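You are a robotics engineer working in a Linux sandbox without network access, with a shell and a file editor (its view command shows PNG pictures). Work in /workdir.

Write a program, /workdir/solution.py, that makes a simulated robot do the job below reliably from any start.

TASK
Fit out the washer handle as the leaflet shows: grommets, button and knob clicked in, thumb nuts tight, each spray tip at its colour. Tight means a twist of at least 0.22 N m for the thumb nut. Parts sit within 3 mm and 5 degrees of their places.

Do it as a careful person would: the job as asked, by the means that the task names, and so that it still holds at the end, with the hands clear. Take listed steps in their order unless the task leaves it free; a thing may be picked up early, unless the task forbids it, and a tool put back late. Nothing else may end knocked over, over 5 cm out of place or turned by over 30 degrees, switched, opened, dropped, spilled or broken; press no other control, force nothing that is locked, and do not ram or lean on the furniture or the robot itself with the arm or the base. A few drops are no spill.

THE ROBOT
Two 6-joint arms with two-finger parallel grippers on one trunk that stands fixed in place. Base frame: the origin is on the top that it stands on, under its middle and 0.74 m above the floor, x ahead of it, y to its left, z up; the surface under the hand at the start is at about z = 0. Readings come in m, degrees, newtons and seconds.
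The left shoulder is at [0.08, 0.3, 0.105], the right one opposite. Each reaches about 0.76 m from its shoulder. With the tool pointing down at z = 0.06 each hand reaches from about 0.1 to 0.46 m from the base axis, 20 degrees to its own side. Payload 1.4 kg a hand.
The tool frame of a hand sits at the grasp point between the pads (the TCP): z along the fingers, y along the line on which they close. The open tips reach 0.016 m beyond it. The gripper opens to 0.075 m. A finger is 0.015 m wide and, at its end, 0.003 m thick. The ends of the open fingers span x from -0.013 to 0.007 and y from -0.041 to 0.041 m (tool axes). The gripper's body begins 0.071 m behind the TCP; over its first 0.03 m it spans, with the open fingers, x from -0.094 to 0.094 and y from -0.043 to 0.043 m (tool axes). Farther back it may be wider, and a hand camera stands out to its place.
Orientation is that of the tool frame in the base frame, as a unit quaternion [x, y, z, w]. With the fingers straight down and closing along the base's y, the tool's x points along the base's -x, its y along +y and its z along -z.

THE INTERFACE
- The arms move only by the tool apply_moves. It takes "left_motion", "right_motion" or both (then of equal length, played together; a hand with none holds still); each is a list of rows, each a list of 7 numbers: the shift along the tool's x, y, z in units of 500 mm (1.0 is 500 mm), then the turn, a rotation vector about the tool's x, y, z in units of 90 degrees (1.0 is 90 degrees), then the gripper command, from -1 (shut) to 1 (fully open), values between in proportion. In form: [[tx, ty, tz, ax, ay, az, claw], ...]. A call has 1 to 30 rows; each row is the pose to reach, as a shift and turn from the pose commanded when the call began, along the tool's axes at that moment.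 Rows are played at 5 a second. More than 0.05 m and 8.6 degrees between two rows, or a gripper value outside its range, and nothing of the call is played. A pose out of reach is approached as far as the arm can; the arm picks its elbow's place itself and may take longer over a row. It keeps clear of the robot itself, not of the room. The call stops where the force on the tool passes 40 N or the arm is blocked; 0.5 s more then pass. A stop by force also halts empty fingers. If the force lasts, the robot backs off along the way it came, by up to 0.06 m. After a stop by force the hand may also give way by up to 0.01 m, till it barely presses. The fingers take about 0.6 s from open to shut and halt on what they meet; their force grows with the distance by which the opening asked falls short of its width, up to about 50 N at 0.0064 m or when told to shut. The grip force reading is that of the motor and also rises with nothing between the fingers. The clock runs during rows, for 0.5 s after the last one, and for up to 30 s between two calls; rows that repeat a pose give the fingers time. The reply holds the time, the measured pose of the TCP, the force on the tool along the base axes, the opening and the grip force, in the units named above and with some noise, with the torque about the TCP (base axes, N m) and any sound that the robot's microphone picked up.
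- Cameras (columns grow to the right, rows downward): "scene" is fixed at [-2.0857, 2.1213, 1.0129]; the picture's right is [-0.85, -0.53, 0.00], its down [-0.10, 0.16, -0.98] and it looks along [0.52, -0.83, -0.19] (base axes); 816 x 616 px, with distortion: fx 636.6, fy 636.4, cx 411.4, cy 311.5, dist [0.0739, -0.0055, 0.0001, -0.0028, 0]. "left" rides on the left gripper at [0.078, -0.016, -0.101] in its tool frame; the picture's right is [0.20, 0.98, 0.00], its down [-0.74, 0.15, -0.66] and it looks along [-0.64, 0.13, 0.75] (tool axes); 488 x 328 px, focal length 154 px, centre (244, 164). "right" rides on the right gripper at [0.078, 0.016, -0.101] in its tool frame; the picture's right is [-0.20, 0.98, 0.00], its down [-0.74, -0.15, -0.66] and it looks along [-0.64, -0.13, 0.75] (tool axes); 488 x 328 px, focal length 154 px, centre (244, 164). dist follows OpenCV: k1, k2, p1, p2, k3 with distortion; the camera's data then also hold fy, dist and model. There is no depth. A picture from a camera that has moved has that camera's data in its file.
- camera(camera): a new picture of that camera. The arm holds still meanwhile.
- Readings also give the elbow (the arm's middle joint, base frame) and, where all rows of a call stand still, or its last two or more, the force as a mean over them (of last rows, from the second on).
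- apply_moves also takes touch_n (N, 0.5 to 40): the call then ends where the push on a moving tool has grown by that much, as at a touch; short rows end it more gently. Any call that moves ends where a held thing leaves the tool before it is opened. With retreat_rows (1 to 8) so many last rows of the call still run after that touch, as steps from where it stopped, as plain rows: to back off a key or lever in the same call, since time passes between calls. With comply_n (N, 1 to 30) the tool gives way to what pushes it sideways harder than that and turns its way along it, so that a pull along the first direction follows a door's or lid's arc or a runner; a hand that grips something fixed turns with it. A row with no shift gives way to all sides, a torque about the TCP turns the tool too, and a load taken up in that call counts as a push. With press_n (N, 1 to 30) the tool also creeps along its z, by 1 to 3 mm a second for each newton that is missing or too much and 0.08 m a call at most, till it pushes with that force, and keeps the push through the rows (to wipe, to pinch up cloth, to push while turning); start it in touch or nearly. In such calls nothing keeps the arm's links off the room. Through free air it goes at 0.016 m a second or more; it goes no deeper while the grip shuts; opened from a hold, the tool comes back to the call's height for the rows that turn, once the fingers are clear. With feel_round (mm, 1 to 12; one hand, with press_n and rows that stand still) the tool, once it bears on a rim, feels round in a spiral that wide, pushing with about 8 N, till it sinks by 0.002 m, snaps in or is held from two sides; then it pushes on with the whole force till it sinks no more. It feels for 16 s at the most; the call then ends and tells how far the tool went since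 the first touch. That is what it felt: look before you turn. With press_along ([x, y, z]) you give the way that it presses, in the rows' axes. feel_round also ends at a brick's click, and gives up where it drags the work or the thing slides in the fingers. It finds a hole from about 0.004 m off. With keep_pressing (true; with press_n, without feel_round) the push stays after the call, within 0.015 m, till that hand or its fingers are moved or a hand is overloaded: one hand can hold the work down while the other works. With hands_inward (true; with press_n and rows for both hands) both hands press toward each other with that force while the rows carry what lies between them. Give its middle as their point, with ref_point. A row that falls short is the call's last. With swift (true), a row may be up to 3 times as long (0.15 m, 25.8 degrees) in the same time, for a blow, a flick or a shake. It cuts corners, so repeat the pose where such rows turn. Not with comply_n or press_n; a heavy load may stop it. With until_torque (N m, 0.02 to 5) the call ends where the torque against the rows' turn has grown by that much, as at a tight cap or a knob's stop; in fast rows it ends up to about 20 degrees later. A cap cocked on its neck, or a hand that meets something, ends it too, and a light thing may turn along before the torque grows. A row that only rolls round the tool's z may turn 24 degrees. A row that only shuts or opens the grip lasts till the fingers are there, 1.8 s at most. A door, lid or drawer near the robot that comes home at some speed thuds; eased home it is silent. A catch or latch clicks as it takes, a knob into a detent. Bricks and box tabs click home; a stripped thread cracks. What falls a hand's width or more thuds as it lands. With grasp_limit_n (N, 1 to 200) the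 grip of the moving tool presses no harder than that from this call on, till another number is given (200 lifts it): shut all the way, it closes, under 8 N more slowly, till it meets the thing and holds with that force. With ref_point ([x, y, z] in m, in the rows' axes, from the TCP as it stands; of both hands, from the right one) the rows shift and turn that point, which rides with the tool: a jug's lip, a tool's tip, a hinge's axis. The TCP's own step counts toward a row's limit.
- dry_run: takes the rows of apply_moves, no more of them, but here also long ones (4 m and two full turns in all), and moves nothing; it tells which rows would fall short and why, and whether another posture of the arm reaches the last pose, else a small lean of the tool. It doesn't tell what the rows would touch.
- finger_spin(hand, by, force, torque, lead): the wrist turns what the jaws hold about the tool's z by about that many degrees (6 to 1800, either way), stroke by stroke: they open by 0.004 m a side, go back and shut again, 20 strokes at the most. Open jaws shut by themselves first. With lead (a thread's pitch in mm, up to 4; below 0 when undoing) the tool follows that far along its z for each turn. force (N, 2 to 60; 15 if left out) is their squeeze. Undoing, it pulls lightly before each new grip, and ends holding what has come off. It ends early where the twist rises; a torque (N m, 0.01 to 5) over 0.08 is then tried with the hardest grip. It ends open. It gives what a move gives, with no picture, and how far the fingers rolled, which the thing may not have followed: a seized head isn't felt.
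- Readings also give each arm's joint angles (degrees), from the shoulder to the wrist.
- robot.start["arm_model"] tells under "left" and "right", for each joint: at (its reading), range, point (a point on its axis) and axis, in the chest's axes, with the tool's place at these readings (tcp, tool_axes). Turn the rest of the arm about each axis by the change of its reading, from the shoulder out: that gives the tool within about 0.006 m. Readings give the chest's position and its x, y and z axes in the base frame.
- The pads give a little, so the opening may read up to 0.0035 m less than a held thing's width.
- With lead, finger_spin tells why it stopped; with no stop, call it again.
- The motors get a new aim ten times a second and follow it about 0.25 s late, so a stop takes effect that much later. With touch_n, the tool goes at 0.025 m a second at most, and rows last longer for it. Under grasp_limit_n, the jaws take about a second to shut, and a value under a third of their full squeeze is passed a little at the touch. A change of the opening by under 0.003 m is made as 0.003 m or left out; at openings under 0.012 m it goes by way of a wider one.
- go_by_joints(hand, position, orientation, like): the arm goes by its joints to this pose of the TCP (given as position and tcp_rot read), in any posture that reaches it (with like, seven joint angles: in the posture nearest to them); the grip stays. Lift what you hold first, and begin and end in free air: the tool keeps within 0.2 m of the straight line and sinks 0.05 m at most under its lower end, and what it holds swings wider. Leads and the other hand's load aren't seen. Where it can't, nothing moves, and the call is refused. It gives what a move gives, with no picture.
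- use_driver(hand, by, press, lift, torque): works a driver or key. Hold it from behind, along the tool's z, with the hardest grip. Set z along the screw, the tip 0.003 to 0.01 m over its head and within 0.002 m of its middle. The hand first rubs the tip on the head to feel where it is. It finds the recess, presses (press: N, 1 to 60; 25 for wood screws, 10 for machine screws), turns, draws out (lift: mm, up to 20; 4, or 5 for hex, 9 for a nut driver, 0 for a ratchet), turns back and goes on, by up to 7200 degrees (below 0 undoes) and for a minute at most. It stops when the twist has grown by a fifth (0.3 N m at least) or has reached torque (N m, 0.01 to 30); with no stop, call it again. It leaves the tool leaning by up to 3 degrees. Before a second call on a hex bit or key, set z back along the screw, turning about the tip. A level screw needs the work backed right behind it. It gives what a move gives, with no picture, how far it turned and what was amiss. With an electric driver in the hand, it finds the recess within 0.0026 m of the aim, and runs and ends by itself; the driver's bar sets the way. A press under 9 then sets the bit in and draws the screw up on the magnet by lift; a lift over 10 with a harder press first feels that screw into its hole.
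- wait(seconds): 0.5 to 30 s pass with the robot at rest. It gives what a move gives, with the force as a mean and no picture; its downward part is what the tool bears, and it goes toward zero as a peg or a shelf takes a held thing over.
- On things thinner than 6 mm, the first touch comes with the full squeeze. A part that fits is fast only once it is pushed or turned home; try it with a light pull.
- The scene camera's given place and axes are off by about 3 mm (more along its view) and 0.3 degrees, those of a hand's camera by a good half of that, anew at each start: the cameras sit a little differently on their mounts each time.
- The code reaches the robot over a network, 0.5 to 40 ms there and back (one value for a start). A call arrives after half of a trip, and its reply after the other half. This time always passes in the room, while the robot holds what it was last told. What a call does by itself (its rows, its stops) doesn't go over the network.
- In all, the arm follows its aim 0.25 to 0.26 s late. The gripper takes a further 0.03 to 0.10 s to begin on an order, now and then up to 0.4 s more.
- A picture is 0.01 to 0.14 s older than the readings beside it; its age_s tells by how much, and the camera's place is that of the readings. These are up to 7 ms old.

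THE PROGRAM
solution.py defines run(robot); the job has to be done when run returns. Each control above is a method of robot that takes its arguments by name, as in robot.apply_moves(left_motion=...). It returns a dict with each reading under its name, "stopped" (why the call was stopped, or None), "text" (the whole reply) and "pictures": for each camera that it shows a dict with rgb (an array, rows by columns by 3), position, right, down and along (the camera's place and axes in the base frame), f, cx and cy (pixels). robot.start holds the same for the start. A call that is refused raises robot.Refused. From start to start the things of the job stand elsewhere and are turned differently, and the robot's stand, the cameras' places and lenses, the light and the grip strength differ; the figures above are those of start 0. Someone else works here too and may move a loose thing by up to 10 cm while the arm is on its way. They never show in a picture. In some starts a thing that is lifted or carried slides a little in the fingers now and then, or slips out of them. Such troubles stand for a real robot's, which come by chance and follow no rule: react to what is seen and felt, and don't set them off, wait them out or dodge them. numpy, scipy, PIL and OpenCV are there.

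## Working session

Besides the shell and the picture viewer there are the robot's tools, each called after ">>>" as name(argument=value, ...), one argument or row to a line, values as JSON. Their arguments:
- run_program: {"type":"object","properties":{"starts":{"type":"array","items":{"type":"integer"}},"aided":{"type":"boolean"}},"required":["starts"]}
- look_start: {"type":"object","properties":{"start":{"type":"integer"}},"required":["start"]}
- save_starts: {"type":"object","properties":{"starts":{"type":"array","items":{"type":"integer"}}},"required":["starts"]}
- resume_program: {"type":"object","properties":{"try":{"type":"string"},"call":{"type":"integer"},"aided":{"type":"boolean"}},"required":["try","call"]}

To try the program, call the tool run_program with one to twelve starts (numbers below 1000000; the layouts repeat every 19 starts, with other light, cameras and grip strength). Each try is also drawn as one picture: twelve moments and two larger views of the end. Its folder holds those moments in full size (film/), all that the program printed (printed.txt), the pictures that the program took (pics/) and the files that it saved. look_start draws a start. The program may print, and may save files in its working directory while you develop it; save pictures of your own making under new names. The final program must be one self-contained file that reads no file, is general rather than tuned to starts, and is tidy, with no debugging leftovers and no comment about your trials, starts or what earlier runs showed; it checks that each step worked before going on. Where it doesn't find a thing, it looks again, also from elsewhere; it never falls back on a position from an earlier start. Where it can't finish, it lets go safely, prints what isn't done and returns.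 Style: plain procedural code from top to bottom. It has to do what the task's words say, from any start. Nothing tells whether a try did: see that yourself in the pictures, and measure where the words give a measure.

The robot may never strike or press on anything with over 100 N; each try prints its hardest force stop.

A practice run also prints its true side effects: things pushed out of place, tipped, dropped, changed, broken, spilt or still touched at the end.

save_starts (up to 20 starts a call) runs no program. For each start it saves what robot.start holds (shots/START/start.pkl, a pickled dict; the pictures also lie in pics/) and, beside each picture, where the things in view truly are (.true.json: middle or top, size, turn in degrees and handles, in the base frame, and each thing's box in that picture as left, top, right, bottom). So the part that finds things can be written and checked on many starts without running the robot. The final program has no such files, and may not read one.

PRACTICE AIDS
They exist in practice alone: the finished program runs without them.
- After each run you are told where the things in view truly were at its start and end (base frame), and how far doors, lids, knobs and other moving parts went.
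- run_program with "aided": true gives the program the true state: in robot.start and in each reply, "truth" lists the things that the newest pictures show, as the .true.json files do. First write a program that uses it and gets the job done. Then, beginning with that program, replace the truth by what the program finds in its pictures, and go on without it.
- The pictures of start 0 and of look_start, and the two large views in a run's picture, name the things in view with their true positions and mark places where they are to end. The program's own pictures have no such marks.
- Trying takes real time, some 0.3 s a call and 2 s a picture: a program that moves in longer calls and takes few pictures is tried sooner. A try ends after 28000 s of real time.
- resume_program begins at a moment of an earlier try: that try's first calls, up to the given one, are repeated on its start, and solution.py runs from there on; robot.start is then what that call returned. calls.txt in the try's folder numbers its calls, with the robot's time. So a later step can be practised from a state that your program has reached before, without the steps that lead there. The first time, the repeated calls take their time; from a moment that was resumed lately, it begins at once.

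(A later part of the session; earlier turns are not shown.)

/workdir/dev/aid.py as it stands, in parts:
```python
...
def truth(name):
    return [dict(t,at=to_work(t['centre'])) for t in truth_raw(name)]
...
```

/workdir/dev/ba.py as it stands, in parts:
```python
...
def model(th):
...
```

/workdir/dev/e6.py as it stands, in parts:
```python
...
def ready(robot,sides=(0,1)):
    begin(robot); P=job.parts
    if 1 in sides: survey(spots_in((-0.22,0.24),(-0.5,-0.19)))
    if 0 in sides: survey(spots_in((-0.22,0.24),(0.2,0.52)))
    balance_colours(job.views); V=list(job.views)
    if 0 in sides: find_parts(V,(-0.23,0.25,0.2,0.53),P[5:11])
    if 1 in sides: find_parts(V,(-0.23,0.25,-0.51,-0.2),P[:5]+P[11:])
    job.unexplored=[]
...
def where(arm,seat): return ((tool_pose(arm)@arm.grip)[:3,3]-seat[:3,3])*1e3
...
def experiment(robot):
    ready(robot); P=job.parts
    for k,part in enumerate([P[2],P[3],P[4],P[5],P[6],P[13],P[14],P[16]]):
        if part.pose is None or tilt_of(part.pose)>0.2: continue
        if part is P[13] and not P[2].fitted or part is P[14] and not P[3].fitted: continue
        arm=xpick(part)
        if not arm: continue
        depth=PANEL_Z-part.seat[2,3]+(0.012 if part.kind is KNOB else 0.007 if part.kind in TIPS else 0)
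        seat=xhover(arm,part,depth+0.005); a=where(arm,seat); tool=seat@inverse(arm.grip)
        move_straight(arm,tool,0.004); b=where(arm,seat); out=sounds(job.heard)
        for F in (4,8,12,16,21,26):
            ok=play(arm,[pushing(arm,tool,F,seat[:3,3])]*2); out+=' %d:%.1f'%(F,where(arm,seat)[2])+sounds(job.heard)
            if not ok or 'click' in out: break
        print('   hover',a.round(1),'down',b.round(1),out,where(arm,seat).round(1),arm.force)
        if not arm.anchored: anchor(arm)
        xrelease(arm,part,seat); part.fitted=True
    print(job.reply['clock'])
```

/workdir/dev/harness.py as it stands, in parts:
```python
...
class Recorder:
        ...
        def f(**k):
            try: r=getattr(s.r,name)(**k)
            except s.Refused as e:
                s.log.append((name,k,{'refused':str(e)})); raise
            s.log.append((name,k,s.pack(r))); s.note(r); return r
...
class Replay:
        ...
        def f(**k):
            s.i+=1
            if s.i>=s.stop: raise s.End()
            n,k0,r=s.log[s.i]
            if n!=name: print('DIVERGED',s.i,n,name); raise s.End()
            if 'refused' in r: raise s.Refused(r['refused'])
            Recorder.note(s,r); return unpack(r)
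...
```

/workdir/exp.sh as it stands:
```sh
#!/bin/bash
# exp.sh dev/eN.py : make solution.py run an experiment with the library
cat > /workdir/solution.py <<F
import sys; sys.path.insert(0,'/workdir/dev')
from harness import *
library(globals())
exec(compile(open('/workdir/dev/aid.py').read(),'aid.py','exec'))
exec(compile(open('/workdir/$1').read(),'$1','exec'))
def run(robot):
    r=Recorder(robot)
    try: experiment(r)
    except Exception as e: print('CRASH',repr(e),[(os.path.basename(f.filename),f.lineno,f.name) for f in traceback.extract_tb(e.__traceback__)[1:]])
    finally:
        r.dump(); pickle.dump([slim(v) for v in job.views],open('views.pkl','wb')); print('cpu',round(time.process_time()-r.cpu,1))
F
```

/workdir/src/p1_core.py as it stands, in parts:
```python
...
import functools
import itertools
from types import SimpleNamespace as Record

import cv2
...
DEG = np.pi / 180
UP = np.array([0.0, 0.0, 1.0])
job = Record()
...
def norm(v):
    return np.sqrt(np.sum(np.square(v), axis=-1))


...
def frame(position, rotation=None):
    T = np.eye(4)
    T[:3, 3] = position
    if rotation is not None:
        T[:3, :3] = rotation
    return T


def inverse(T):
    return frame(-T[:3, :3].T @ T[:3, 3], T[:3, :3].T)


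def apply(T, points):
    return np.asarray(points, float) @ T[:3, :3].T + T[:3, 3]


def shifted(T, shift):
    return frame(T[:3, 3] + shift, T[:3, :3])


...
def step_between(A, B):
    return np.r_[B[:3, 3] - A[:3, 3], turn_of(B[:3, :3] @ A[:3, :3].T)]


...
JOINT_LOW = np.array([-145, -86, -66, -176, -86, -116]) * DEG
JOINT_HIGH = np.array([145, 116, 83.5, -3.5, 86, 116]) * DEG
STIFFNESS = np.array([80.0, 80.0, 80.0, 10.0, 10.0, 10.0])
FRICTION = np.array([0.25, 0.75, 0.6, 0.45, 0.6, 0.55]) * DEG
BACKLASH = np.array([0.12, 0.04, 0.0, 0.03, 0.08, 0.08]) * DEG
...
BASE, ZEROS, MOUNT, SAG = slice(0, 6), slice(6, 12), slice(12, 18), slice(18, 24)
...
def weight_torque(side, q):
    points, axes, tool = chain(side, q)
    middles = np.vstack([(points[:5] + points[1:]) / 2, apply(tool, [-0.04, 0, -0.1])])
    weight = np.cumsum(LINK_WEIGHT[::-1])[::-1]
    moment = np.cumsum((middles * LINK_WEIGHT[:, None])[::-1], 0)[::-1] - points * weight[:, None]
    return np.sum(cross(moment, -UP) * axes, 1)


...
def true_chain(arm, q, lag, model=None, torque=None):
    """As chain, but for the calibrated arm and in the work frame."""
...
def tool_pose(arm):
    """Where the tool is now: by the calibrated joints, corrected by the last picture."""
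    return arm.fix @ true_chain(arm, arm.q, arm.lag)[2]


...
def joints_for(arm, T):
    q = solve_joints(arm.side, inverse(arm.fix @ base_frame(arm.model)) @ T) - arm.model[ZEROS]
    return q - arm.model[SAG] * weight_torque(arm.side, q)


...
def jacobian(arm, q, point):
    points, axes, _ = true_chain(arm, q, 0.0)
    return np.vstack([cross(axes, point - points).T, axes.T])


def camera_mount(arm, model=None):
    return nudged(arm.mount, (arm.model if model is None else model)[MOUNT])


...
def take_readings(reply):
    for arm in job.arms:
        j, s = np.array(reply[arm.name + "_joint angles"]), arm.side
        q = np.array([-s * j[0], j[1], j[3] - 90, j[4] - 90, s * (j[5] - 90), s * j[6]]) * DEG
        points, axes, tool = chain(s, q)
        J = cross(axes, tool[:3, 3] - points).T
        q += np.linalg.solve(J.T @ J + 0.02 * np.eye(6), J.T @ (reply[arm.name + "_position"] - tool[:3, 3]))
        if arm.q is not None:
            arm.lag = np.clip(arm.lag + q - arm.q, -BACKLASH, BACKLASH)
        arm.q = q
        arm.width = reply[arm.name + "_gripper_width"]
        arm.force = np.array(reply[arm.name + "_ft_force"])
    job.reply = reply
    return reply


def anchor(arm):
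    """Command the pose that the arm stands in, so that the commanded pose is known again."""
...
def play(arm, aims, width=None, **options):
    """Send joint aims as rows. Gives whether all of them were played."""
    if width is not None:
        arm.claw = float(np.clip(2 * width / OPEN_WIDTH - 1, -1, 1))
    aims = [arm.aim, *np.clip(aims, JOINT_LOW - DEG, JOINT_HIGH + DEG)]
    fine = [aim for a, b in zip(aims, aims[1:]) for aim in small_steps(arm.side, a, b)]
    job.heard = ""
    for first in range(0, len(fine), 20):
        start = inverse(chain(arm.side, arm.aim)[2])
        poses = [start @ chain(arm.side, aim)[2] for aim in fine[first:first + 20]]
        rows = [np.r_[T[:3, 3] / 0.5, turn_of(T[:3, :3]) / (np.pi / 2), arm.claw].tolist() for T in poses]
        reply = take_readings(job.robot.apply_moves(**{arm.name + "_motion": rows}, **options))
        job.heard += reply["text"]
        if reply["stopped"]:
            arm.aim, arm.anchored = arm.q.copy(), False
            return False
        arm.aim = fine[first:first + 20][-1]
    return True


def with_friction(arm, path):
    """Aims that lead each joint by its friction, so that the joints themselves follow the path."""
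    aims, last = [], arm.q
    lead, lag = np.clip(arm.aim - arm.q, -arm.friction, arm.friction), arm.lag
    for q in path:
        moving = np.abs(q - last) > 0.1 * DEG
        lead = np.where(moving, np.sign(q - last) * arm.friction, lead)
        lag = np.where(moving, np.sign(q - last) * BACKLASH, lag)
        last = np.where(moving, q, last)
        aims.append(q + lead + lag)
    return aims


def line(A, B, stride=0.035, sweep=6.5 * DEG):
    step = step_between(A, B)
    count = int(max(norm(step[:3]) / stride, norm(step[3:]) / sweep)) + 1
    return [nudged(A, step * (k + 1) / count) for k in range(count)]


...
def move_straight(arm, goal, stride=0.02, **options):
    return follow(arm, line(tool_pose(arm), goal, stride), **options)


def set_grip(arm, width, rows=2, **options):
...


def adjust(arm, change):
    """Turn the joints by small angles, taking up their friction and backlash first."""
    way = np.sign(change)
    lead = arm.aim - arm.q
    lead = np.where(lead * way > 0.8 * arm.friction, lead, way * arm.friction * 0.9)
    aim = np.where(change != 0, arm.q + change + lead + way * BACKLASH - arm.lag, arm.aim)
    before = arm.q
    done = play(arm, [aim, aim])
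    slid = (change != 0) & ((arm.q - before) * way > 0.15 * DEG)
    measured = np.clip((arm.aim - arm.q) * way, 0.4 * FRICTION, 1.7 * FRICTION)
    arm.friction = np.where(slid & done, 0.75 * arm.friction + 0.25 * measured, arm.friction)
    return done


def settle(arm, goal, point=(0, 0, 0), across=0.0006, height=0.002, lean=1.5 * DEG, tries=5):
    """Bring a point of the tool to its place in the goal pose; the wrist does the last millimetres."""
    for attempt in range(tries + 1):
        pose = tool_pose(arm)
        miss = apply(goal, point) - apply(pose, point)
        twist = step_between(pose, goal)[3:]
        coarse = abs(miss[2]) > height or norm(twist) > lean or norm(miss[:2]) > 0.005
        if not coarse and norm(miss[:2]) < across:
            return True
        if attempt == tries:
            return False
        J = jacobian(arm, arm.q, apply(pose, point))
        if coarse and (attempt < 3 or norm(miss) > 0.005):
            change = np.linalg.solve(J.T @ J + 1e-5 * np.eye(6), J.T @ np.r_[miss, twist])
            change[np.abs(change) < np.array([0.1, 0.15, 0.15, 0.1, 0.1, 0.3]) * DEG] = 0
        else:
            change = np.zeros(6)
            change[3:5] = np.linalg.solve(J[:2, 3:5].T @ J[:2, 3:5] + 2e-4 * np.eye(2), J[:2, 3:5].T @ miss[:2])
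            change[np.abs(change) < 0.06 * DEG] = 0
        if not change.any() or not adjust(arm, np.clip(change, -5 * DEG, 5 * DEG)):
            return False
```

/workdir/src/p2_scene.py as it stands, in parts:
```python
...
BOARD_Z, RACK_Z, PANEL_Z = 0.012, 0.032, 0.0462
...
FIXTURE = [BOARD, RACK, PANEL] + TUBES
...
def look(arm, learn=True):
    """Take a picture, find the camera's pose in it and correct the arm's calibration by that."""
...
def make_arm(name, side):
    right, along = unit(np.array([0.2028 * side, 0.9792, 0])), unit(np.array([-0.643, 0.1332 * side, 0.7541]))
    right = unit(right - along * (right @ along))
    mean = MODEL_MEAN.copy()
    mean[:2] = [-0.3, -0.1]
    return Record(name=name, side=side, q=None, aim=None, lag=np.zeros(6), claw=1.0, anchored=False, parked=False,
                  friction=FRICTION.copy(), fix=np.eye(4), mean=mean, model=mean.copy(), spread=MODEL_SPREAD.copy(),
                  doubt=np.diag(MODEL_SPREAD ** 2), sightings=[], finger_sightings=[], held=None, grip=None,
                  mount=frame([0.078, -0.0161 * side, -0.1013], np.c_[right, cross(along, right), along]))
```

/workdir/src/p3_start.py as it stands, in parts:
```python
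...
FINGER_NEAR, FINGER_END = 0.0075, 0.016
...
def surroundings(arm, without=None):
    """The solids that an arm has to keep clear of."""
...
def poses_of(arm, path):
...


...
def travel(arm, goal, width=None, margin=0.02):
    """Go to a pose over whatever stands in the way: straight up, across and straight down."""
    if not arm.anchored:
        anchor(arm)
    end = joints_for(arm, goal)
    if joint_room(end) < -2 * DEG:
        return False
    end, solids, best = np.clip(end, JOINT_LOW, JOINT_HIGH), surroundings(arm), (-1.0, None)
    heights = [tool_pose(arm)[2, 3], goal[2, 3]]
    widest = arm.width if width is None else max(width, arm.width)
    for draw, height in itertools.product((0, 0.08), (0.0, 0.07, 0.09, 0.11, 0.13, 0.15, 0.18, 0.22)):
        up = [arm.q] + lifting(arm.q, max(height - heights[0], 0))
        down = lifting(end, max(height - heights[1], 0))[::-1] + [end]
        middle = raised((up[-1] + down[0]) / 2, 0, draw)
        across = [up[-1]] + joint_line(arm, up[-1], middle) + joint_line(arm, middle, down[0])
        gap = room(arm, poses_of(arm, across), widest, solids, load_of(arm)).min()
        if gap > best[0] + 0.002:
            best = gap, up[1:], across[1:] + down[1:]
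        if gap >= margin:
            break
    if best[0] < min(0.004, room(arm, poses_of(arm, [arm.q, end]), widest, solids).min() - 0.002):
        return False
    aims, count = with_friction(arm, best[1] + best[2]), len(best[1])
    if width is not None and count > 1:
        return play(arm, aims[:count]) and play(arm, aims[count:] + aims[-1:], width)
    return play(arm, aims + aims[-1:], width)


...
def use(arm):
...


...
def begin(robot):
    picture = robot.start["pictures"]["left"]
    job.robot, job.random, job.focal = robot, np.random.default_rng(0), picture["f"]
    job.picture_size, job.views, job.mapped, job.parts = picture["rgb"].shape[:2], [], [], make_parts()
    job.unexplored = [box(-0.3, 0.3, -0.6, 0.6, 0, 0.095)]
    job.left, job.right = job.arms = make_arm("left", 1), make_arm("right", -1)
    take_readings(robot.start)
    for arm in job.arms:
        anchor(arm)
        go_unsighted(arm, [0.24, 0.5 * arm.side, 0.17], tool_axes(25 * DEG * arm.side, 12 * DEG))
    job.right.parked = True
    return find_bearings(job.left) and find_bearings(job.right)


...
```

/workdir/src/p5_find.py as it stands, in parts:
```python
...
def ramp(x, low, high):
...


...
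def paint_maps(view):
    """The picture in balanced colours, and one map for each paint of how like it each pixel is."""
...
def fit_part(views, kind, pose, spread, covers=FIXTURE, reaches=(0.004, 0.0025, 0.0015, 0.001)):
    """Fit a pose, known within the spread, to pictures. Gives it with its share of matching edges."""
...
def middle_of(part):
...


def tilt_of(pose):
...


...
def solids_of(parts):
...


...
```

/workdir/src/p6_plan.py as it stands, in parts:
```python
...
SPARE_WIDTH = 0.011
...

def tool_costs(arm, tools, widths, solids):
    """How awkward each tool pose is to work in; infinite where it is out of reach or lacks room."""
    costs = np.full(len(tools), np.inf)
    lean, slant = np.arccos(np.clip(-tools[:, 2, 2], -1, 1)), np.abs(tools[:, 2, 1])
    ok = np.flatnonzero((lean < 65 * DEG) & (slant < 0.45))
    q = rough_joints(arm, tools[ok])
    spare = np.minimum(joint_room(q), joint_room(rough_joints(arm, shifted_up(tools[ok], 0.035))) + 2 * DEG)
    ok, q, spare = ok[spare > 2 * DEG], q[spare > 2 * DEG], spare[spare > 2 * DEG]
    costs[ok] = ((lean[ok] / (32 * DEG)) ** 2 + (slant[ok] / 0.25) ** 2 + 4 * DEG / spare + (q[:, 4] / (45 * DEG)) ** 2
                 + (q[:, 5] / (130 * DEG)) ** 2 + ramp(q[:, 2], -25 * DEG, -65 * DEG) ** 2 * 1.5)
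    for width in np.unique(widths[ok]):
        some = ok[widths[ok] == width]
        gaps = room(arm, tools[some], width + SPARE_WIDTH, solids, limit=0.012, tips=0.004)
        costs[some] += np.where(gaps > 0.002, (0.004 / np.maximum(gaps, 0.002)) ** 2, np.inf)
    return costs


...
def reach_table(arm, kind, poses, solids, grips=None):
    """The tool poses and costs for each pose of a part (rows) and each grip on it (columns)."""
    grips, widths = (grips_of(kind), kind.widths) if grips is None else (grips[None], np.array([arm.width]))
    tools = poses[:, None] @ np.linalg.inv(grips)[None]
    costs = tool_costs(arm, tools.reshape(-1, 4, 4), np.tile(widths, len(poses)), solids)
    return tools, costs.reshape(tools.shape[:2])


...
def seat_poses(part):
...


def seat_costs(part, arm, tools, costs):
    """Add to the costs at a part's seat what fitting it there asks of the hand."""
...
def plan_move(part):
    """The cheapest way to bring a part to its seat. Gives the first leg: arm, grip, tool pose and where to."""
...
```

```bash
cd /workdir; python - <<'E'
s=open('src/p1_core.py').read()
s=s.replace("FRICTION = np.array([0.25, 0.75, 0.6, 0.45, 0.6, 0.55]) * DEG","FRICTION = np.array([0.28, 0.45, 0.8, 0.7, 0.66, 0.63]) * DEG\nLOAD_FRICTION = np.array([0, 0.078, 0, 0, 0, 0]) * DEG")
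a=s.index("def with_friction"); b=s.index("def line(")
s=s[:a]+'''def friction_of(arm, q):
    """By how much each joint's aim has to lead it before it moves."""
    return FRICTION + LOAD_FRICTION * np.abs(weight_torque(arm.side, q))


def with_friction(arm, path):
    """Aims that lead each joint by its friction, so that the joints themselves follow the path."""
    aims, last, friction = [], arm.q, friction_of(arm, path[-1])
    lead, lag = np.zeros(6), arm.lag
    for q in path:
        moving = np.abs(q - last) > 0.1 * DEG
        lead = np.where(moving, np.sign(q - last) * friction, lead)
        lag = np.where(moving, np.sign(q - last) * BACKLASH, lag)
        last = np.where(moving, q, last)
        aims.append(q + lead + lag)
    return aims


'''+s[b:]
a=s.index("def adjust")
s=s[:a]+'''def adjust(arm, change):
    """Turn some joints by small angles, taking up their friction and backlash first. The others stay stuck."""
    way, lead, friction = np.sign(change), arm.aim - arm.q, friction_of(arm, arm.q)
    lead = way * np.clip(lead * way, 0.9 * friction, 1.6 * friction)
    aim = arm.q + np.where(change != 0, change + lead + way * BACKLASH - arm.lag, 0)
    return play(arm, [aim, aim])


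def touchdown(arm, point, height):
    """The joints and the tool's pose once the shoulder alone has brought a point of the tool to a height."""
    q = arm.q.copy()
    for _ in range(4):
        pose = arm.fix @ true_chain(arm, q, arm.lag)[2]
        q[1] += (height - apply(pose, point)[2]) / jacobian(arm, q, apply(pose, point))[2, 1]
    return q, pose


def over(arm, goal, gap):
    """The joints from which the shoulder alone lowers the tool by the gap, into the goal pose."""
    q = joints_for(arm, goal)
    return q + np.eye(6)[1] * gap / jacobian(arm, np.nan_to_num(q), goal[:3, 3])[2, 1]


def settle(arm, goal, point=(0, 0, 0), gap=0.0, across=0.0012, height=0.0012, lean=2.5 * DEG, yaw=None, tries=6):
    """Bring a point of the tool to its place in the goal pose, or the gap above it on the shoulder's arc.

    The big joints stick and slip by millimetres, so the wrist does the last of it. Gives how far it is off.
    """
    target = apply(goal, point)
    for attempt in range(tries + 1):
        rise = apply(tool_pose(arm), point)[2] - target[2] - gap
        q, pose = touchdown(arm, point, target[2]) if gap else (arm.q, tool_pose(arm))
        miss, twist = (target - apply(pose, point))[:2], step_between(pose, goal)[3:]
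        turned = yaw is not None and abs(twist[2]) > yaw
        change = np.zeros(6)
        if attempt == tries:
            break
        if norm(miss) > 0.006 or norm(twist) > lean and attempt < 3:
            change = np.nan_to_num(over(arm, goal, gap) + arm.lag - arm.q)
            change[np.abs(change) < 0.15 * DEG] = 0
        elif abs(rise) > height and attempt < tries - 2:
            change[1] = -rise / jacobian(arm, arm.q, target)[2, 1]
        elif norm(miss) > across or turned:
            J = jacobian(arm, q, target)[[0, 1, 5], 3:] * [[1], [1], [0.1 if yaw else 0]] * [1, 1, turned]
            change[3:] = np.linalg.solve(J.T @ J + 1e-4 * np.eye(3), J.T @ np.r_[miss, 0.1 * twist[2]])
            change[np.abs(change) < 0.04 * DEG] = 0
        if not change.any() or not adjust(arm, np.clip(change, -5 * DEG, 5 * DEG)):
            break
    return norm(miss)


def pushing(arm, goal, force, point):
    """The aim at which the tool, held up in the goal pose, pushes down at a point with a force."""
    q = joints_for(arm, goal)
    give = (jacobian(arm, np.nan_to_num(q), point)[:3].T @ (-force * UP)) * (1.1 / STIFFNESS + arm.model[SAG])
    friction = friction_of(arm, arm.q)
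    return q + give + np.clip(give, -friction, friction)
'''
s=s.replace('''    aims = [arm.aim, *np.clip(aims, JOINT_LOW - DEG, JOINT_HIGH + DEG)]
''','''    if np.isnan(aims).any():
        return False
    if not arm.anchored:
        anchor(arm)
    aims = [arm.aim, *np.clip(aims, JOINT_LOW - DEG, JOINT_HIGH + DEG)]
''')
s=s.replace('''    job.heard = ""
    for first''','''    for first''').replace('''        job.heard += reply["text"]\n''','')
s=s.replace('''    job.reply = reply
''','''    job.reply = reply
    job.heard += re.findall(r"\\w+", " ".join(re.findall(r"heard: (.*)", reply["text"])))
''').replace("import itertools\n","import itertools\nimport re\n")
open('src/p1_core.py','w').write(s)
s=open('src/p2_scene.py').read()
s=s.replace("friction=FRICTION.copy(), fix","fix")
open('src/p2_scene.py','w').write(s)
s=open('src/p3_start.py').read()
s=s.replace("    job.unexplored = [box","    job.heard, job.unexplored = [], [box").replace('''    if not arm.anchored:
        anchor(arm)
    end = joints_for''','''    end = joints_for''')
open('src/p3_start.py','w').write(s)
s=open('src/p6_plan.py').read()
s=s.replace("def tool_costs(arm, tools, widths, solids):","def tool_costs(arm, tools, widths, solids, strict):")
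s=s.replace("    ok, q, spare = ok[spare > 2 * DEG], q[spare > 2 * DEG], spare[spare > 2 * DEG]","    able = spare > (5 if strict else 0.5) * DEG\n    ok, q, spare = ok[able], q[able], spare[able]")
s=s.replace("np.where(gaps > 0.002, (0.004 / np.maximum(gaps, 0.002)) ** 2, np.inf)","np.where(gaps > (0.002 if strict else -0.002), (0.004 / np.maximum(gaps, 0.0015)) ** 2, np.inf)")
s=s.replace("np.tile(widths, len(poses)), solids)","np.tile(widths, len(poses)), solids, len(grips) > 1)")
s=s.replace("np.array([arm.width]))","np.array([round(arm.width, 3)]))")
s=s.replace("ramp(q[:, 2], -25 * DEG, -65 * DEG) ** 2 * 1.5","ramp(q[:, 2], -25 * DEG, -65 * DEG) ** 2 * 3")
open('src/p6_plan.py','w').write(s)
E
cat > src/p7_work.py <<'E'
# ---------------------------------------------------------------- picking up and carrying

RUBBER_SQUEEZE, FULL_SQUEEZE = 8, 200


def others_of(part):
    return solids_of([other for other in job.parts if other.pose is not None and other is not part])


def see_in_hand(arm, view):
    """Measure how the held part sits between the pads. Gives whether it was made out there."""
    kind = arm.held.kind
    paint_maps(view)
    own = Record(**{**vars(view), "pose": camera_mount(arm)})
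    spread = np.r_[0.002, 0.0006, 0.0015, 1.5 * DEG, 3 * DEG, 1.5 * DEG]
    fit = fit_part([own], kind, arm.grip, spread, [])
    note("hand %.2f" % fit.share, (middle_of(fit) - apply(arm.grip, kind.middle)) * 1e3, step_between(arm.grip, fit.pose)[3:] / DEG)
    if fit.share > 0.45:
        arm.grip = fit.pose
    note(view=view, tag="hand", fit=(kind.name, view.pose @ inverse(own.pose) @ arm.grip))
    return fit.share > 0.45


def pick_up(part, move):
    """Look at a part once more from close by, grip it and lift it. Gives whether it is in the hand."""
    arm, kind = move.arm, part.kind
    use(arm)
    if not travel(arm, shifted(move.tool, 0.04 * UP), move.width + SPARE_WIDTH + 0.003):
        return False
    view = look(arm)
    standing = tilt_of(part.pose) < 3 * DEG
    fit = fit_part([view], kind, part.pose, STANDING if standing else LYING * 0.3, FIXTURE + others_of(part))
    note("pick", kind.name, arm.name, "%.2f" % fit.share, (middle_of(fit) - middle_of(part)) * 1e3, view=view, tag="pick", fit=(kind.name, fit.pose))
    if fit.share < 0.45:
        part.pose = None
        return False
    tool = fit.pose @ inverse(part.pose) @ move.tool
    if standing and not kind.turns:
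        tool = shifted(move.tool, middle_of(fit) - middle_of(part))
    part.pose = fit.pose
    move_straight(arm, tool)
    note("e", step_between(tool, tool_pose(arm))[:3] * 1e3)
    settle(arm, tool)
    arm.grip = inverse(tool_pose(arm)) @ tool @ move.grip
    arm.grip = shifted(arm.grip, [0, (apply(move.grip, kind.centre) - apply(arm.grip, kind.centre))[1], 0])
    play(arm, [arm.q] * 2, 0.0, grasp_limit_n=RUBBER_SQUEEZE if kind is GROMMET else FULL_SQUEEZE)
    note("w%.1f" % (arm.width * 1e3))
    arm.held, part.pose = part, None
    move_straight(arm, shifted(tool_pose(arm), 0.045 * UP))
    return see_in_hand(arm, look(arm))


def let_go(arm):
    play(arm, [arm.q] * 2)
    set_grip(arm, arm.width + SPARE_WIDTH + 0.002)
    arm.held = None
    move_straight(arm, shifted(tool_pose(arm), 0.04 * UP))


# ---------------------------------------------------------------- fitting


def held_pose(arm):
    return tool_pose(arm) @ arm.grip


def entry_depth(part):
    """How far a part still has to sink when it first meets its hole or its post."""
    kind = part.kind
    if kind.turns == 1 or kind is NUT:
        return PANEL_Z + 0.021 - part.seat[2, 3]
    return 0.012 if kind is KNOB else 0.016 if kind in TIPS else PANEL_Z - part.seat[2, 3]


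def choose_seat(arm, part):
    """The turn of its seat in which the held part is easiest to fit."""
    poses = seat_poses(part)
    costs = seat_costs(part, arm, *reach_table(arm, part.kind, poses, surroundings(arm, part), arm.grip))
    return shifted(poses[costs.argmin()], -0.002 * UP) if np.isfinite(costs.min()) else None


def enter(arm, part, seat):
    """Line the held part up over its hole or post and lower it until it has entered."""
    entry = shifted(seat, entry_depth(part) * UP)
    if not travel(arm, poses_of(arm, [over(arm, entry @ inverse(arm.grip), 0.009)])[0]):
        return False
    for attempt in range(6):
        see_in_hand(arm, look(arm))
        goal = shifted(entry, np.r_[job.random.normal(size=2) * 0.0003 * attempt, 0]) @ inverse(arm.grip)
        off = settle(arm, goal, arm.grip[:3, 3], 0.007, 0.0003, 0.003, 2 * DEG, 0.5 * DEG if part.kind.turns == 1 else None, 8)
        adjust(arm, touchdown(arm, arm.grip[:3, 3], entry[2, 3] - 0.006)[0] - arm.q)
        sunk = entry[2, 3] - held_pose(arm)[2, 3]
        note("enter %.1f" % (off * 1e3), (held_pose(arm)[:3, 3] - entry[:3, 3]) * 1e3, "tilt%.1f" % (tilt_of(held_pose(arm)) / DEG))
        if sunk > 0.003:
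            return True
        adjust(arm, touchdown(arm, arm.grip[:3, 3], entry[2, 3] + 0.008)[0] - arm.q)
    return False


def press(arm, tool, point, forces):
    """Push down harder and harder until something snaps home."""
    for force in forces:
        done = play(arm, [pushing(arm, tool, force, point)] * 2)
        note("%d:%.1f" % (force, (tool_pose(arm)[2, 3] - tool[2, 3]) * 1e3), *job.heard)
        if not done or job.heard[-1:] == ["snap"]:
            break
E
cat >> dev/aid.py <<'E'
LINE=[]
def note(*a,view=None,end=False,**k):
    if view is not None: vars(view).update(k)
    LINE.extend(('['+' '.join('%.1f'%x for x in v)+']') if isinstance(v,np.ndarray) else str(v) for v in a)
    if end and LINE: print(' '.join(LINE),flush=True); LINE.clear()
E
cat > dev/e7.py <<'E'
exec(open('/workdir/dev/e6.py').read().split('def in_hand')[0])
def experiment(robot):
    ready(robot); P=job.parts
    for k,part in enumerate([P[2],P[3],P[5],P[6],P[7],P[8],P[9],P[10]]):
        note(end=True)
        if part.pose is None or tilt_of(part.pose)>0.5 or k>5 and not P[k+1].fitted: continue
        m=plan_move(part)
        if m is None or m.goal is not None or not pick_up(part,m): 
            if m and m.arm.held: let_go(m.arm)
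            continue
        arm=m.arm; seat=choose_seat(arm,part); note(end=True); job.heard=[]
        if seat is None or not enter(arm,part,seat): note('NO ENTRY',end=True); return
        tool=seat@inverse(arm.grip)
        if part.kind is NUT: return
        move_straight(arm,tool,0.004); note('down',(held_pose(arm)[:3,3]-seat[:3,3])*1e3,*job.heard)
        press(arm,tool,seat[:3,3],(3,6) if part.kind.turns==1 else (4,8) if part.kind is GROMMET else (4,8,12,16,21,26)); top=tool_pose(arm)
        let_go(arm); v=look(arm); f=fit_part([v],part.kind,seat,np.r_[0.0007,0.0007,0.004,3*DEG,3*DEG,3*DEG],FIXTURE[:2]); part.pose=seat; part.fitted=True
        note('seen %.2f'%f.share,(f.pose[:3,3]-seat[:3,3])*1e3,*job.heard,view=v,tag='done',fit=(part.kind.name,f.pose))
        if part.kind.turns!=1 and job.heard[-1:]!=['snap']:
            t=frame([0,0,0],tool[:3,:3]); t=shifted(t,seat[:3,3]+part.kind.height*UP-apply(t,[0.001,0,FINGER_END]))
            set_grip(arm,0.015 if part.kind is GROMMET else 0.008); move_straight(arm,shifted(t,0.008*UP)); settle(arm,t,gap=0.008,height=0.004); adjust(arm,touchdown(arm,[0,0,0],t[2,3])[0]-arm.q)
            note('push'); press(arm,t,seat[:3,3],(4,8,12,16,21,26,30)); move_straight(arm,shifted(t,0.04*UP))
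    note(end=True)
_e=experiment
def experiment(robot):
    _e(robot); note(end=True); arm=next((a for a in job.arms if a.held),None)
    if not arm or arm.held.kind is not NUT: return
    for by in (360,720):
        r=take_readings(robot.finger_spin(hand=arm.name,by=by,lead=1.0,torque=0.3)); print(r['stopped'],[l for l in r['text'].split('\n') if not l.startswith(('left_','right_','chest'))],(held_pose(arm)[:3,3]-arm.held.seat[:3,3])*1e3)
        look(arm,False); print([(t['at'],t['yaw'],t['tilt']) for t in truth('thumb nut') if t['at'][2]>0.05])
E
./exp.sh dev/e7.py
```

```text
(no output)
```

>>> run_program(
  starts=[1,17,9],
  aided=true,
)

```text
start 1: the program ran to its end; ended at 238 s after 174 calls; force stops 0; side effects: pan dial is still touched; picture: runs/015_start1/film.png
truly, at the start (base frame, m): washer handle middle [0.339, 0.09, 0.037], turned -90.0 degrees; spray tip middle [0.325, -0.296, 0.029], turned -104.0 degrees; spray tip middle [0.408, -0.229, 0.033], turned 10.0 degrees; spray tip middle [0.131, -0.238, 0.017], turned 179.0 degrees; spray tip middle [0.36, -0.25, 0.033], turned -90.0 degrees; spray tip middle [0.262, -0.229, 0.033], turned -50.0 degrees; hose hook middle [0.152, 0.416, 0.035], turned 71.0 degrees; gun holder middle [0.383, 0.35, 0.038], turned -90.0 degrees; tip cleaner middle [0.393, -0.295, 0.033], turned 14.0 degrees; grommet middle [0.219, -0.145, 0.02], turned -176.0 degrees; grommet middle [0.308, -0.211, 0.02], turned -176.0 degrees; grommet middle [0.335, -0.17, 0.02], turned -90.0 degrees; grommet middle [0.395, -0.17, 0.02], turned -90.0 degrees; grommet middle [0.438, -0.173, 0.02], turned -15.0 degrees; thumb nut middle [0.26, 0.511, 0.021], turned 60.0 degrees; thumb nut middle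 [0.301, 0.44, 0.021], turned -27.0 degrees
truly, at the end (base frame, m): washer handle middle [0.339, 0.09, 0.037], turned -90.0 degrees; spray tip middle [0.325, -0.296, 0.029], turned -104.0 degrees; spray tip middle [0.408, -0.228, 0.032], turned 10.0 degrees; spray tip middle [0.131, -0.238, 0.017], turned 179.0 degrees; spray tip middle [0.36, -0.25, 0.033], turned -90.0 degrees; spray tip middle [0.262, -0.228, 0.033], turned -49.0 degrees; hose hook middle [0.152, 0.416, 0.035], turned 71.0 degrees; gun holder middle [0.383, 0.35, 0.038], turned -90.0 degrees; tip cleaner middle [0.393, -0.295, 0.033], turned 14.0 degrees; grommet middle [0.219, -0.145, 0.02], turned -176.0 degrees; grommet middle [0.307, -0.212, 0.02], turned -172.0 degrees; grommet middle [0.335, -0.17, 0.02], turned -90.0 degrees; grommet middle [0.392, -0.171, 0.02], turned -95.0 degrees; grommet middle [0.438, -0.173, 0.02], turned -15.0 degrees; thumb nut middle [0.26, 0.511, 0.021], turned 60.0 degrees; thumb nut middle [0.301, 0.44, 0.021], turned -26.0 degrees
pick grommet right 0.73 [-0.1 -0.1 -0.1] e [-2.3 0.4 -2.5] w28.5 hand 0.36 [0.1 -0.0 0.6] [-0.1 -1.0 -0.0]
pick grommet right 0.86 [-0.3 -0.1 -0.3] e [-2.6 -0.6 -2.1] w27.5 hand 0.44 [0.9 -0.4 0.9] [0.1 -2.4 -0.0]
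pick stop button left 0.55 [0.0 0.4 0.1] e [-0.1 -1.5 -1.5] w25.4 hand 0.72 [0.5 0.1 0.3] [0.1 -0.6 0.0]
hand 0.71 [0.1 0.1 -0.0] [-0.1 0.4 -0.0] enter 0.2 [-0.3 0.4 -6.4] tilt1.6 down [0.5 -0.5 0.8] 4:0.5 8:0.2 12:-0.2 16:-0.6 21:-2.3 26:-5.0 seen 0.58 [-0.4 -0.0 1.6] push 4:-0.7 snap
pick soap knob left 0.89 [1.0 -1.9 -0.0] e [-0.4 -0.2 -2.0] w28.6 hand 0.83 [-0.4 0.2 0.5] [-0.0 0.5 -0.0]
hand 0.84 [0.4 0.1 -0.8] [-0.0 -0.5 0.0] enter 1.1 [-0.8 1.0 -0.8] tilt1.2 hand 0.85 [0.1 -0.1 -0.3] [0.1 -0.6 0.0] enter 0.2 [-0.2 0.3 -2.9] tilt1.1 hand 0.86 [0.1 -0.1 -0.2] [0.1 -0.4 0.0] enter 0.1 [0.6 -0.2 -3.0] tilt0.6 hand 0.85 [0.0 0.0 -0.1] [0.0 -0.1 0.0] enter 0.0 [1.7 0.9 -2.6] tilt1.0 hand 0.86 [-0.1 0.0 0.0] [0.0 -0.3 0.0] enter 0.1 [-0.1 -0.1 -2.5] tilt0.3 hand 0.85 [0.1 0.0 -0.1] [0.1 -0.2 0.0] enter 0.2 [1.8 1.0 -2.9] tilt0.9 NO ENTRY
cpu 15.8

start 17: the program ran to its end; ended at 310 s after 229 calls; force stops 0; side effects: none; picture: runs/015_start17/film.png
truly, at the start (base frame, m): washer handle middle [0.339, 0.09, 0.037], turned -90.0 degrees; spray tip middle [0.332, -0.293, 0.023], turned -179.0 degrees; spray tip middle [0.423, -0.279, 0.029], turned -74.0 degrees; spray tip middle [0.376, -0.293, 0.029], turned -41.0 degrees; hose hook middle [0.202, 0.484, 0.04], turned -95.0 degrees; gun holder middle [0.437, 0.411, 0.038], turned -30.0 degrees; grommet middle [0.361, -0.219, 0.02], turned -80.0 degrees; grommet middle [0.387, -0.162, 0.02], turned 75.0 degrees; grommet middle [0.455, -0.17, 0.02], turned -90.0 degrees; thumb nut middle [0.19, 0.372, 0.021], turned -29.0 degrees; thumb nut middle [0.29, 0.43, 0.021], turned -90.0 degrees; stop button middle [0.34, 0.44, 0.024], turned -55.0 degrees; soap knob middle [0.4, 0.509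, 0.021], turned -159.0 degrees; orange t-shirt middle [0.616, -0.284, 0.046], its own corners (two of the hem, then the upper outer ends) [[0.518, -0.241, 0.002], [0.55, -0.26, 0.001], [0.52, -0.324, 0.03], [0.52, -0.309, 0.004]], the middle of its top edge [0.675, -0.305, 0.079], 12% lying open; handle board middle [0.335, 0.09, 0.016], turned -90.0 degrees; handle panel leaflet middle [0.617, 0.105, 0.133], turned -90.0 degrees
truly, at the end (base frame, m): washer handle middle [0.339, 0.09, 0.037], turned -90.0 degrees; spray tip middle [0.332, -0.293, 0.023], turned -179.0 degrees; spray tip middle [0.423, -0.279, 0.029], turned -74.0 degrees; spray tip middle [0.376, -0.293, 0.029], turned -41.0 degrees; hose hook middle [0.287, 0.234, 0.074], turned -90.0 degrees; gun holder middle [0.279, -0.054, 0.072], turned -90.0 degrees; grommet middle [0.375, 0.09, 0.047], turned -48.0 degrees; thumb nut middle [0.19, 0.372, 0.021], turned -29.0 degrees; thumb nut middle [0.29, 0.43, 0.021], turned -90.0 degrees; stop button middle [0.275, 0.155, 0.048], turned -110.0 degrees; soap knob middle [0.275, 0.09, 0.056], turned 129.0 degrees; handle board middle [0.335, 0.09, 0.016], turned -90.0 degrees; blue tray middle [0.195, 0.53, -0.196], turned -90.0 degrees
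pick grommet left 0.90 [1.7 0.6 -0.0] e [-0.4 2.5 -0.2] w28.0 hand 0.48 [1.1 0.5 2.3] [0.8 -1.2 -0.3]
hand 0.63 [-0.3 0.4 0.7] [0.7 0.7 -0.3] enter 0.1 [0.3 -0.2 -2.5] tilt1.4 hand 0.57 [-0.5 0.6 0.4] [0.3 1.0 -0.1] enter 0.1 [-0.2 -0.0 -3.3] tilt0.4 down [-0.1 -0.5 4.2] 4:1.4 8:-2.7 seen 0.44 [-0.2 -0.3 2.6] push 4:2.1 8:1.1 12:0.4 snap
pick grommet right 0.73 [-0.0 0.0 -0.1] e [0.6 -0.7 -0.7] w27.8 hand 0.21 [2.2 0.9 1.1] [0.2 -0.4 0.1]
pick stop button left 0.50 [0.8 0.3 0.1] e [-0.8 -1.4 -2.6] w25.0 hand 0.71 [-0.4 0.1 0.3] [-0.1 -0.4 -0.0]
hand 0.66 [0.0 0.0 0.3] [0.2 0.7 -0.0] enter 0.2 [-0.5 0.1 -6.0] tilt1.6 down [0.4 -0.1 0.9] 4:0.5 8:-0.6 snap seen 0.56 [-0.1 -0.1 0.8] snap
pick soap knob left 0.88 [1.7 -0.8 -0.0] e [-1.1 -0.9 -2.0] w28.3 hand 0.81 [-1.6 0.3 1.2] [-0.0 1.4 -0.0]
hand 0.83 [-0.4 0.1 0.6] [-0.1 0.8 0.0] enter 0.1 [0.4 -0.3 -3.6] tilt1.2 down [1.4 -0.2 1.0] 4:0.1 8:-0.3 12:-1.6 snap seen 0.83 [0.4 -0.4 0.5] snap
pick hose hook left 0.91 [-0.0 -0.4 -1.0] e [-1.2 -0.7 -2.1] w31.0 hand 0.92 [-0.6 0.2 -1.0] [-0.5 0.6 0.4]
hand 0.88 [-0.2 0.1 -0.0] [0.4 0.2 0.0] enter 1.6 [0.6 -0.1 -6.7] tilt1.0 down [-0.3 -0.0 -0.0] 3:-0.2 6:-1.1 seen 0.86 [-0.6 -0.4 -0.7]
pick gun holder left 0.86 [-0.4 0.1 -0.3] e [-1.8 -1.0 -3.4] w43.0 hand 0.83 [-0.5 0.1 -0.3] [0.2 -0.4 -0.3]
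hand 0.90 [0.1 0.1 -0.4] [0.3 0.3 -0.1] enter 0.2 [-0.7 0.3 -8.0] tilt1.3 down [-1.1 -0.1 0.8] 3:-0.2 6:-0.5 seen 0.76 [0.7 0.4 -0.2]
pick thumb nut left 0.90 [-0.8 0.5 0.2] e [-2.7 -0.6 15.1] w0.0 hand 0.00 [0.0 -0.0 0.0] [0.0 0.0 -0.0]
cpu 19.6

start 9: the program ran to its end; ended at 478 s after 287 calls; force stops 0; side effects: pan nut1 is still touched; picture: runs/015_start9/film.png
truly, at the start (base frame, m): washer handle middle [0.339, 0.09, 0.037], turned -90.0 degrees; spray tip middle [0.339, -0.213, 0.029], turned -75.0 degrees; spray tip middle [0.451, -0.22, 0.029], turned 19.0 degrees; spray tip middle [0.36, -0.25, 0.033], turned -90.0 degrees; hose hook middle [0.253, 0.35, 0.04], turned -90.0 degrees; gun holder middle [0.279, 0.511, 0.038], turned -71.0 degrees; tip cleaner middle [0.368, -0.294, 0.033], turned 150.0 degrees; grommet middle [0.32, -0.165, 0.02], turned 114.0 degrees; grommet middle [0.395, -0.196, 0.02], turned -22.0 degrees; grommet middle [0.479, -0.156, 0.02], turned -36.0 degrees; thumb nut middle [0.238, 0.435, 0.021], turned 24.0 degrees; thumb nut middle [0.344, 0.438, 0.021], turned -108.0 degrees; stop button middle [0.392, 0.419, 0.024], turned -93.0 degrees; soap knob middle [0.45, 0.34, 0.021], turned -35.0 degrees; orange t-shirt middle [0.616, -0.284, 0.046], its own corners (two of the hem, then the upper outer ends) [[0.518, -0.241, 0.002], [0.55, -0.26, 0.001], [0.52, -0.324, 0.03], [0.52, -0.309, 0.004]], the middle of its top edge [0.675, -0.305, 0.079], 12% lying open; handle board middle [0.335, 0.09, 0.016], turned -90.0 degrees
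truly, at the end (base frame, m): washer handle middle [0.339, 0.09, 0.037], turned -90.0 degrees; spray tip middle [0.339, -0.213, 0.029], turned -76.0 degrees; spray tip middle [0.451, -0.22, 0.029], turned 19.0 degrees; spray tip middle [0.217, -0.288, 0.029], turned -48.0 degrees; spray tip middle [0.36, -0.25, 0.033], turned -90.0 degrees; spray tip middle [0.26, -0.25, 0.033], turned -90.0 degrees; hose hook middle [0.288, 0.236, 0.074], turned -88.0 degrees; gun holder middle [0.278, -0.055, 0.072], turned -90.0 degrees; tip cleaner middle [0.368, -0.294, 0.033], turned 150.0 degrees; grommet middle [0.375, 0.04, 0.047], turned 4.0 degrees; grommet middle [0.375, 0.09, 0.047], turned -39.0 degrees; grommet middle [0.395, -0.196, 0.02], turned -22.0 degrees; thumb nut middle [0.238, 0.435, 0.021], turned 24.0 degrees; thumb nut middle [0.255, 0.235, 0.068], turned -145.0 degrees; stop button middle [0.275, 0.155, 0.048], turned -139.0 degrees; soap knob middle [0.275, 0.09, 0.056], turned -85.0 degrees
pick grommet left 0.80 [3.0 -0.1 -0.4] e [1.2 2.3 -3.5] w28.1 hand 0.52 [-2.1 0.3 1.4] [0.0 1.0 -0.0]
hand 0.62 [-0.5 0.6 0.9] [0.2 0.3 -0.1] enter 0.2 [0.4 -0.1 -2.9] tilt0.7 hand 0.69 [-1.1 0.1 0.1] [0.2 0.8 -0.1] enter 0.6 [-0.7 1.4 -4.4] tilt2.2 down [-0.8 0.7 4.0] 4:-0.1 8:-3.7 seen 0.25 [-0.2 -0.3 1.8] push 4:3.3 8:2.0 12:0.8 16:-4.1 snap
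pick grommet right 0.82 [-0.6 -0.3 0.1] e [-1.3 -2.6 -1.4] w27.7 hand 0.49 [0.6 -0.7 1.5] [-0.5 3.8 -0.0]
hand 0.70 [-0.1 -0.4 0.4] [-0.3 0.6 -0.0] enter 0.2 [-0.5 -0.4 -3.2] tilt0.5 down [-0.4 0.1 4.8] 4:-0.1 8:-2.2 seen 0.66 [0.6 -0.3 4.5] push 4:0.6 8:0.1 12:-1.2 16:-2.9 snap
pick stop button left 0.62 [0.4 2.3 0.1] e [-2.5 -1.1 -2.9] w25.2 hand 0.68 [0.2 0.0 0.6] [-0.3 -0.8 -0.0]
hand 0.59 [-0.5 -0.0 0.5] [0.4 1.6 -0.0] enter 0.3 [-0.8 0.6 -7.1] tilt2.6 down [-0.3 -0.4 1.6] 4:0.6 8:-0.6 snap seen 0.60 [0.1 -0.2 -0.1] snap
pick soap knob left 0.89 [0.4 -1.4 -0.0] e [-3.3 -0.3 -1.9] w28.1 hand 0.84 [-1.5 0.3 0.6] [-0.1 1.0 0.0]
hand 0.84 [1.5 -0.1 0.3] [0.1 -0.4 -0.0] enter 0.1 [-0.1 -0.1 -1.9] tilt1.3 hand 0.85 [0.2 0.1 -0.2] [-0.0 -0.2 -0.0] enter 0.1 [-0.0 0.2 -5.8] tilt1.0 down [-0.1 -0.8 1.6] 4:1.2 8:-0.2 12:-0.9 snap seen 0.82 [0.7 -0.3 -0.1] snap
pick hose hook left 0.93 [0.4 -0.8 -0.6] e [0.4 -0.7 -2.8] w31.0 hand 0.93 [0.2 -0.1 -0.8] [-0.2 -0.3 -0.1]
hand 0.87 [-0.0 -0.1 -0.4] [-0.2 0.3 -0.1] enter 0.1 [-1.2 0.2 -7.4] tilt2.3 down [-0.5 0.2 0.1] 3:-0.4 6:-0.6 seen 0.85 [-0.5 -0.1 -0.8]
pick gun holder left 0.90 [0.8 0.9 0.4] e [-2.6 0.1 -3.3] w42.8 hand 0.88 [0.9 0.2 -1.0] [-0.1 -0.3 -0.3]
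hand 0.90 [0.0 0.0 -0.6] [0.5 0.5 -0.2] enter 0.3 [0.0 0.5 -0.8] tilt0.2 hand 0.90 [0.0 -0.0 -0.3] [0.0 0.3 0.0] enter 0.2 [-0.0 0.6 -8.0] tilt1.3 down [-1.0 -0.3 0.6] 3:-0.4 6:-1.2 seen 0.82 [-0.4 0.4 -0.1]
pick thumb nut left 0.90 [0.2 -0.7 0.4] e [-1.2 -0.5 -3.9] w32.4 hand 0.87 [0.1 0.1 -0.5] [0.0 -0.9 -0.0]
hand 0.84 [0.1 0.1 -0.1] [0.0 -0.0 -0.2] enter 0.1 [-1.5 0.3 -5.0] tilt1.9
None ['clock: 446.7', 'fingers rolled: 360.0', 'strokes: 6'] [0.3857 4.4694 6.783 ]
[(array([-0.06 ,  0.145,  0.068]), -145.0, 0)]
the arm has no room for the strokes ['clock: 477.6', 'fingers rolled: 3.0', 'strokes: 3', 'stopped: the arm has no room for the strokes'] [-0.3482 -0.925  -0.6954]
[(array([-0.06 ,  0.145,  0.068]), -145.0, 0)]
cpu 13.1
```

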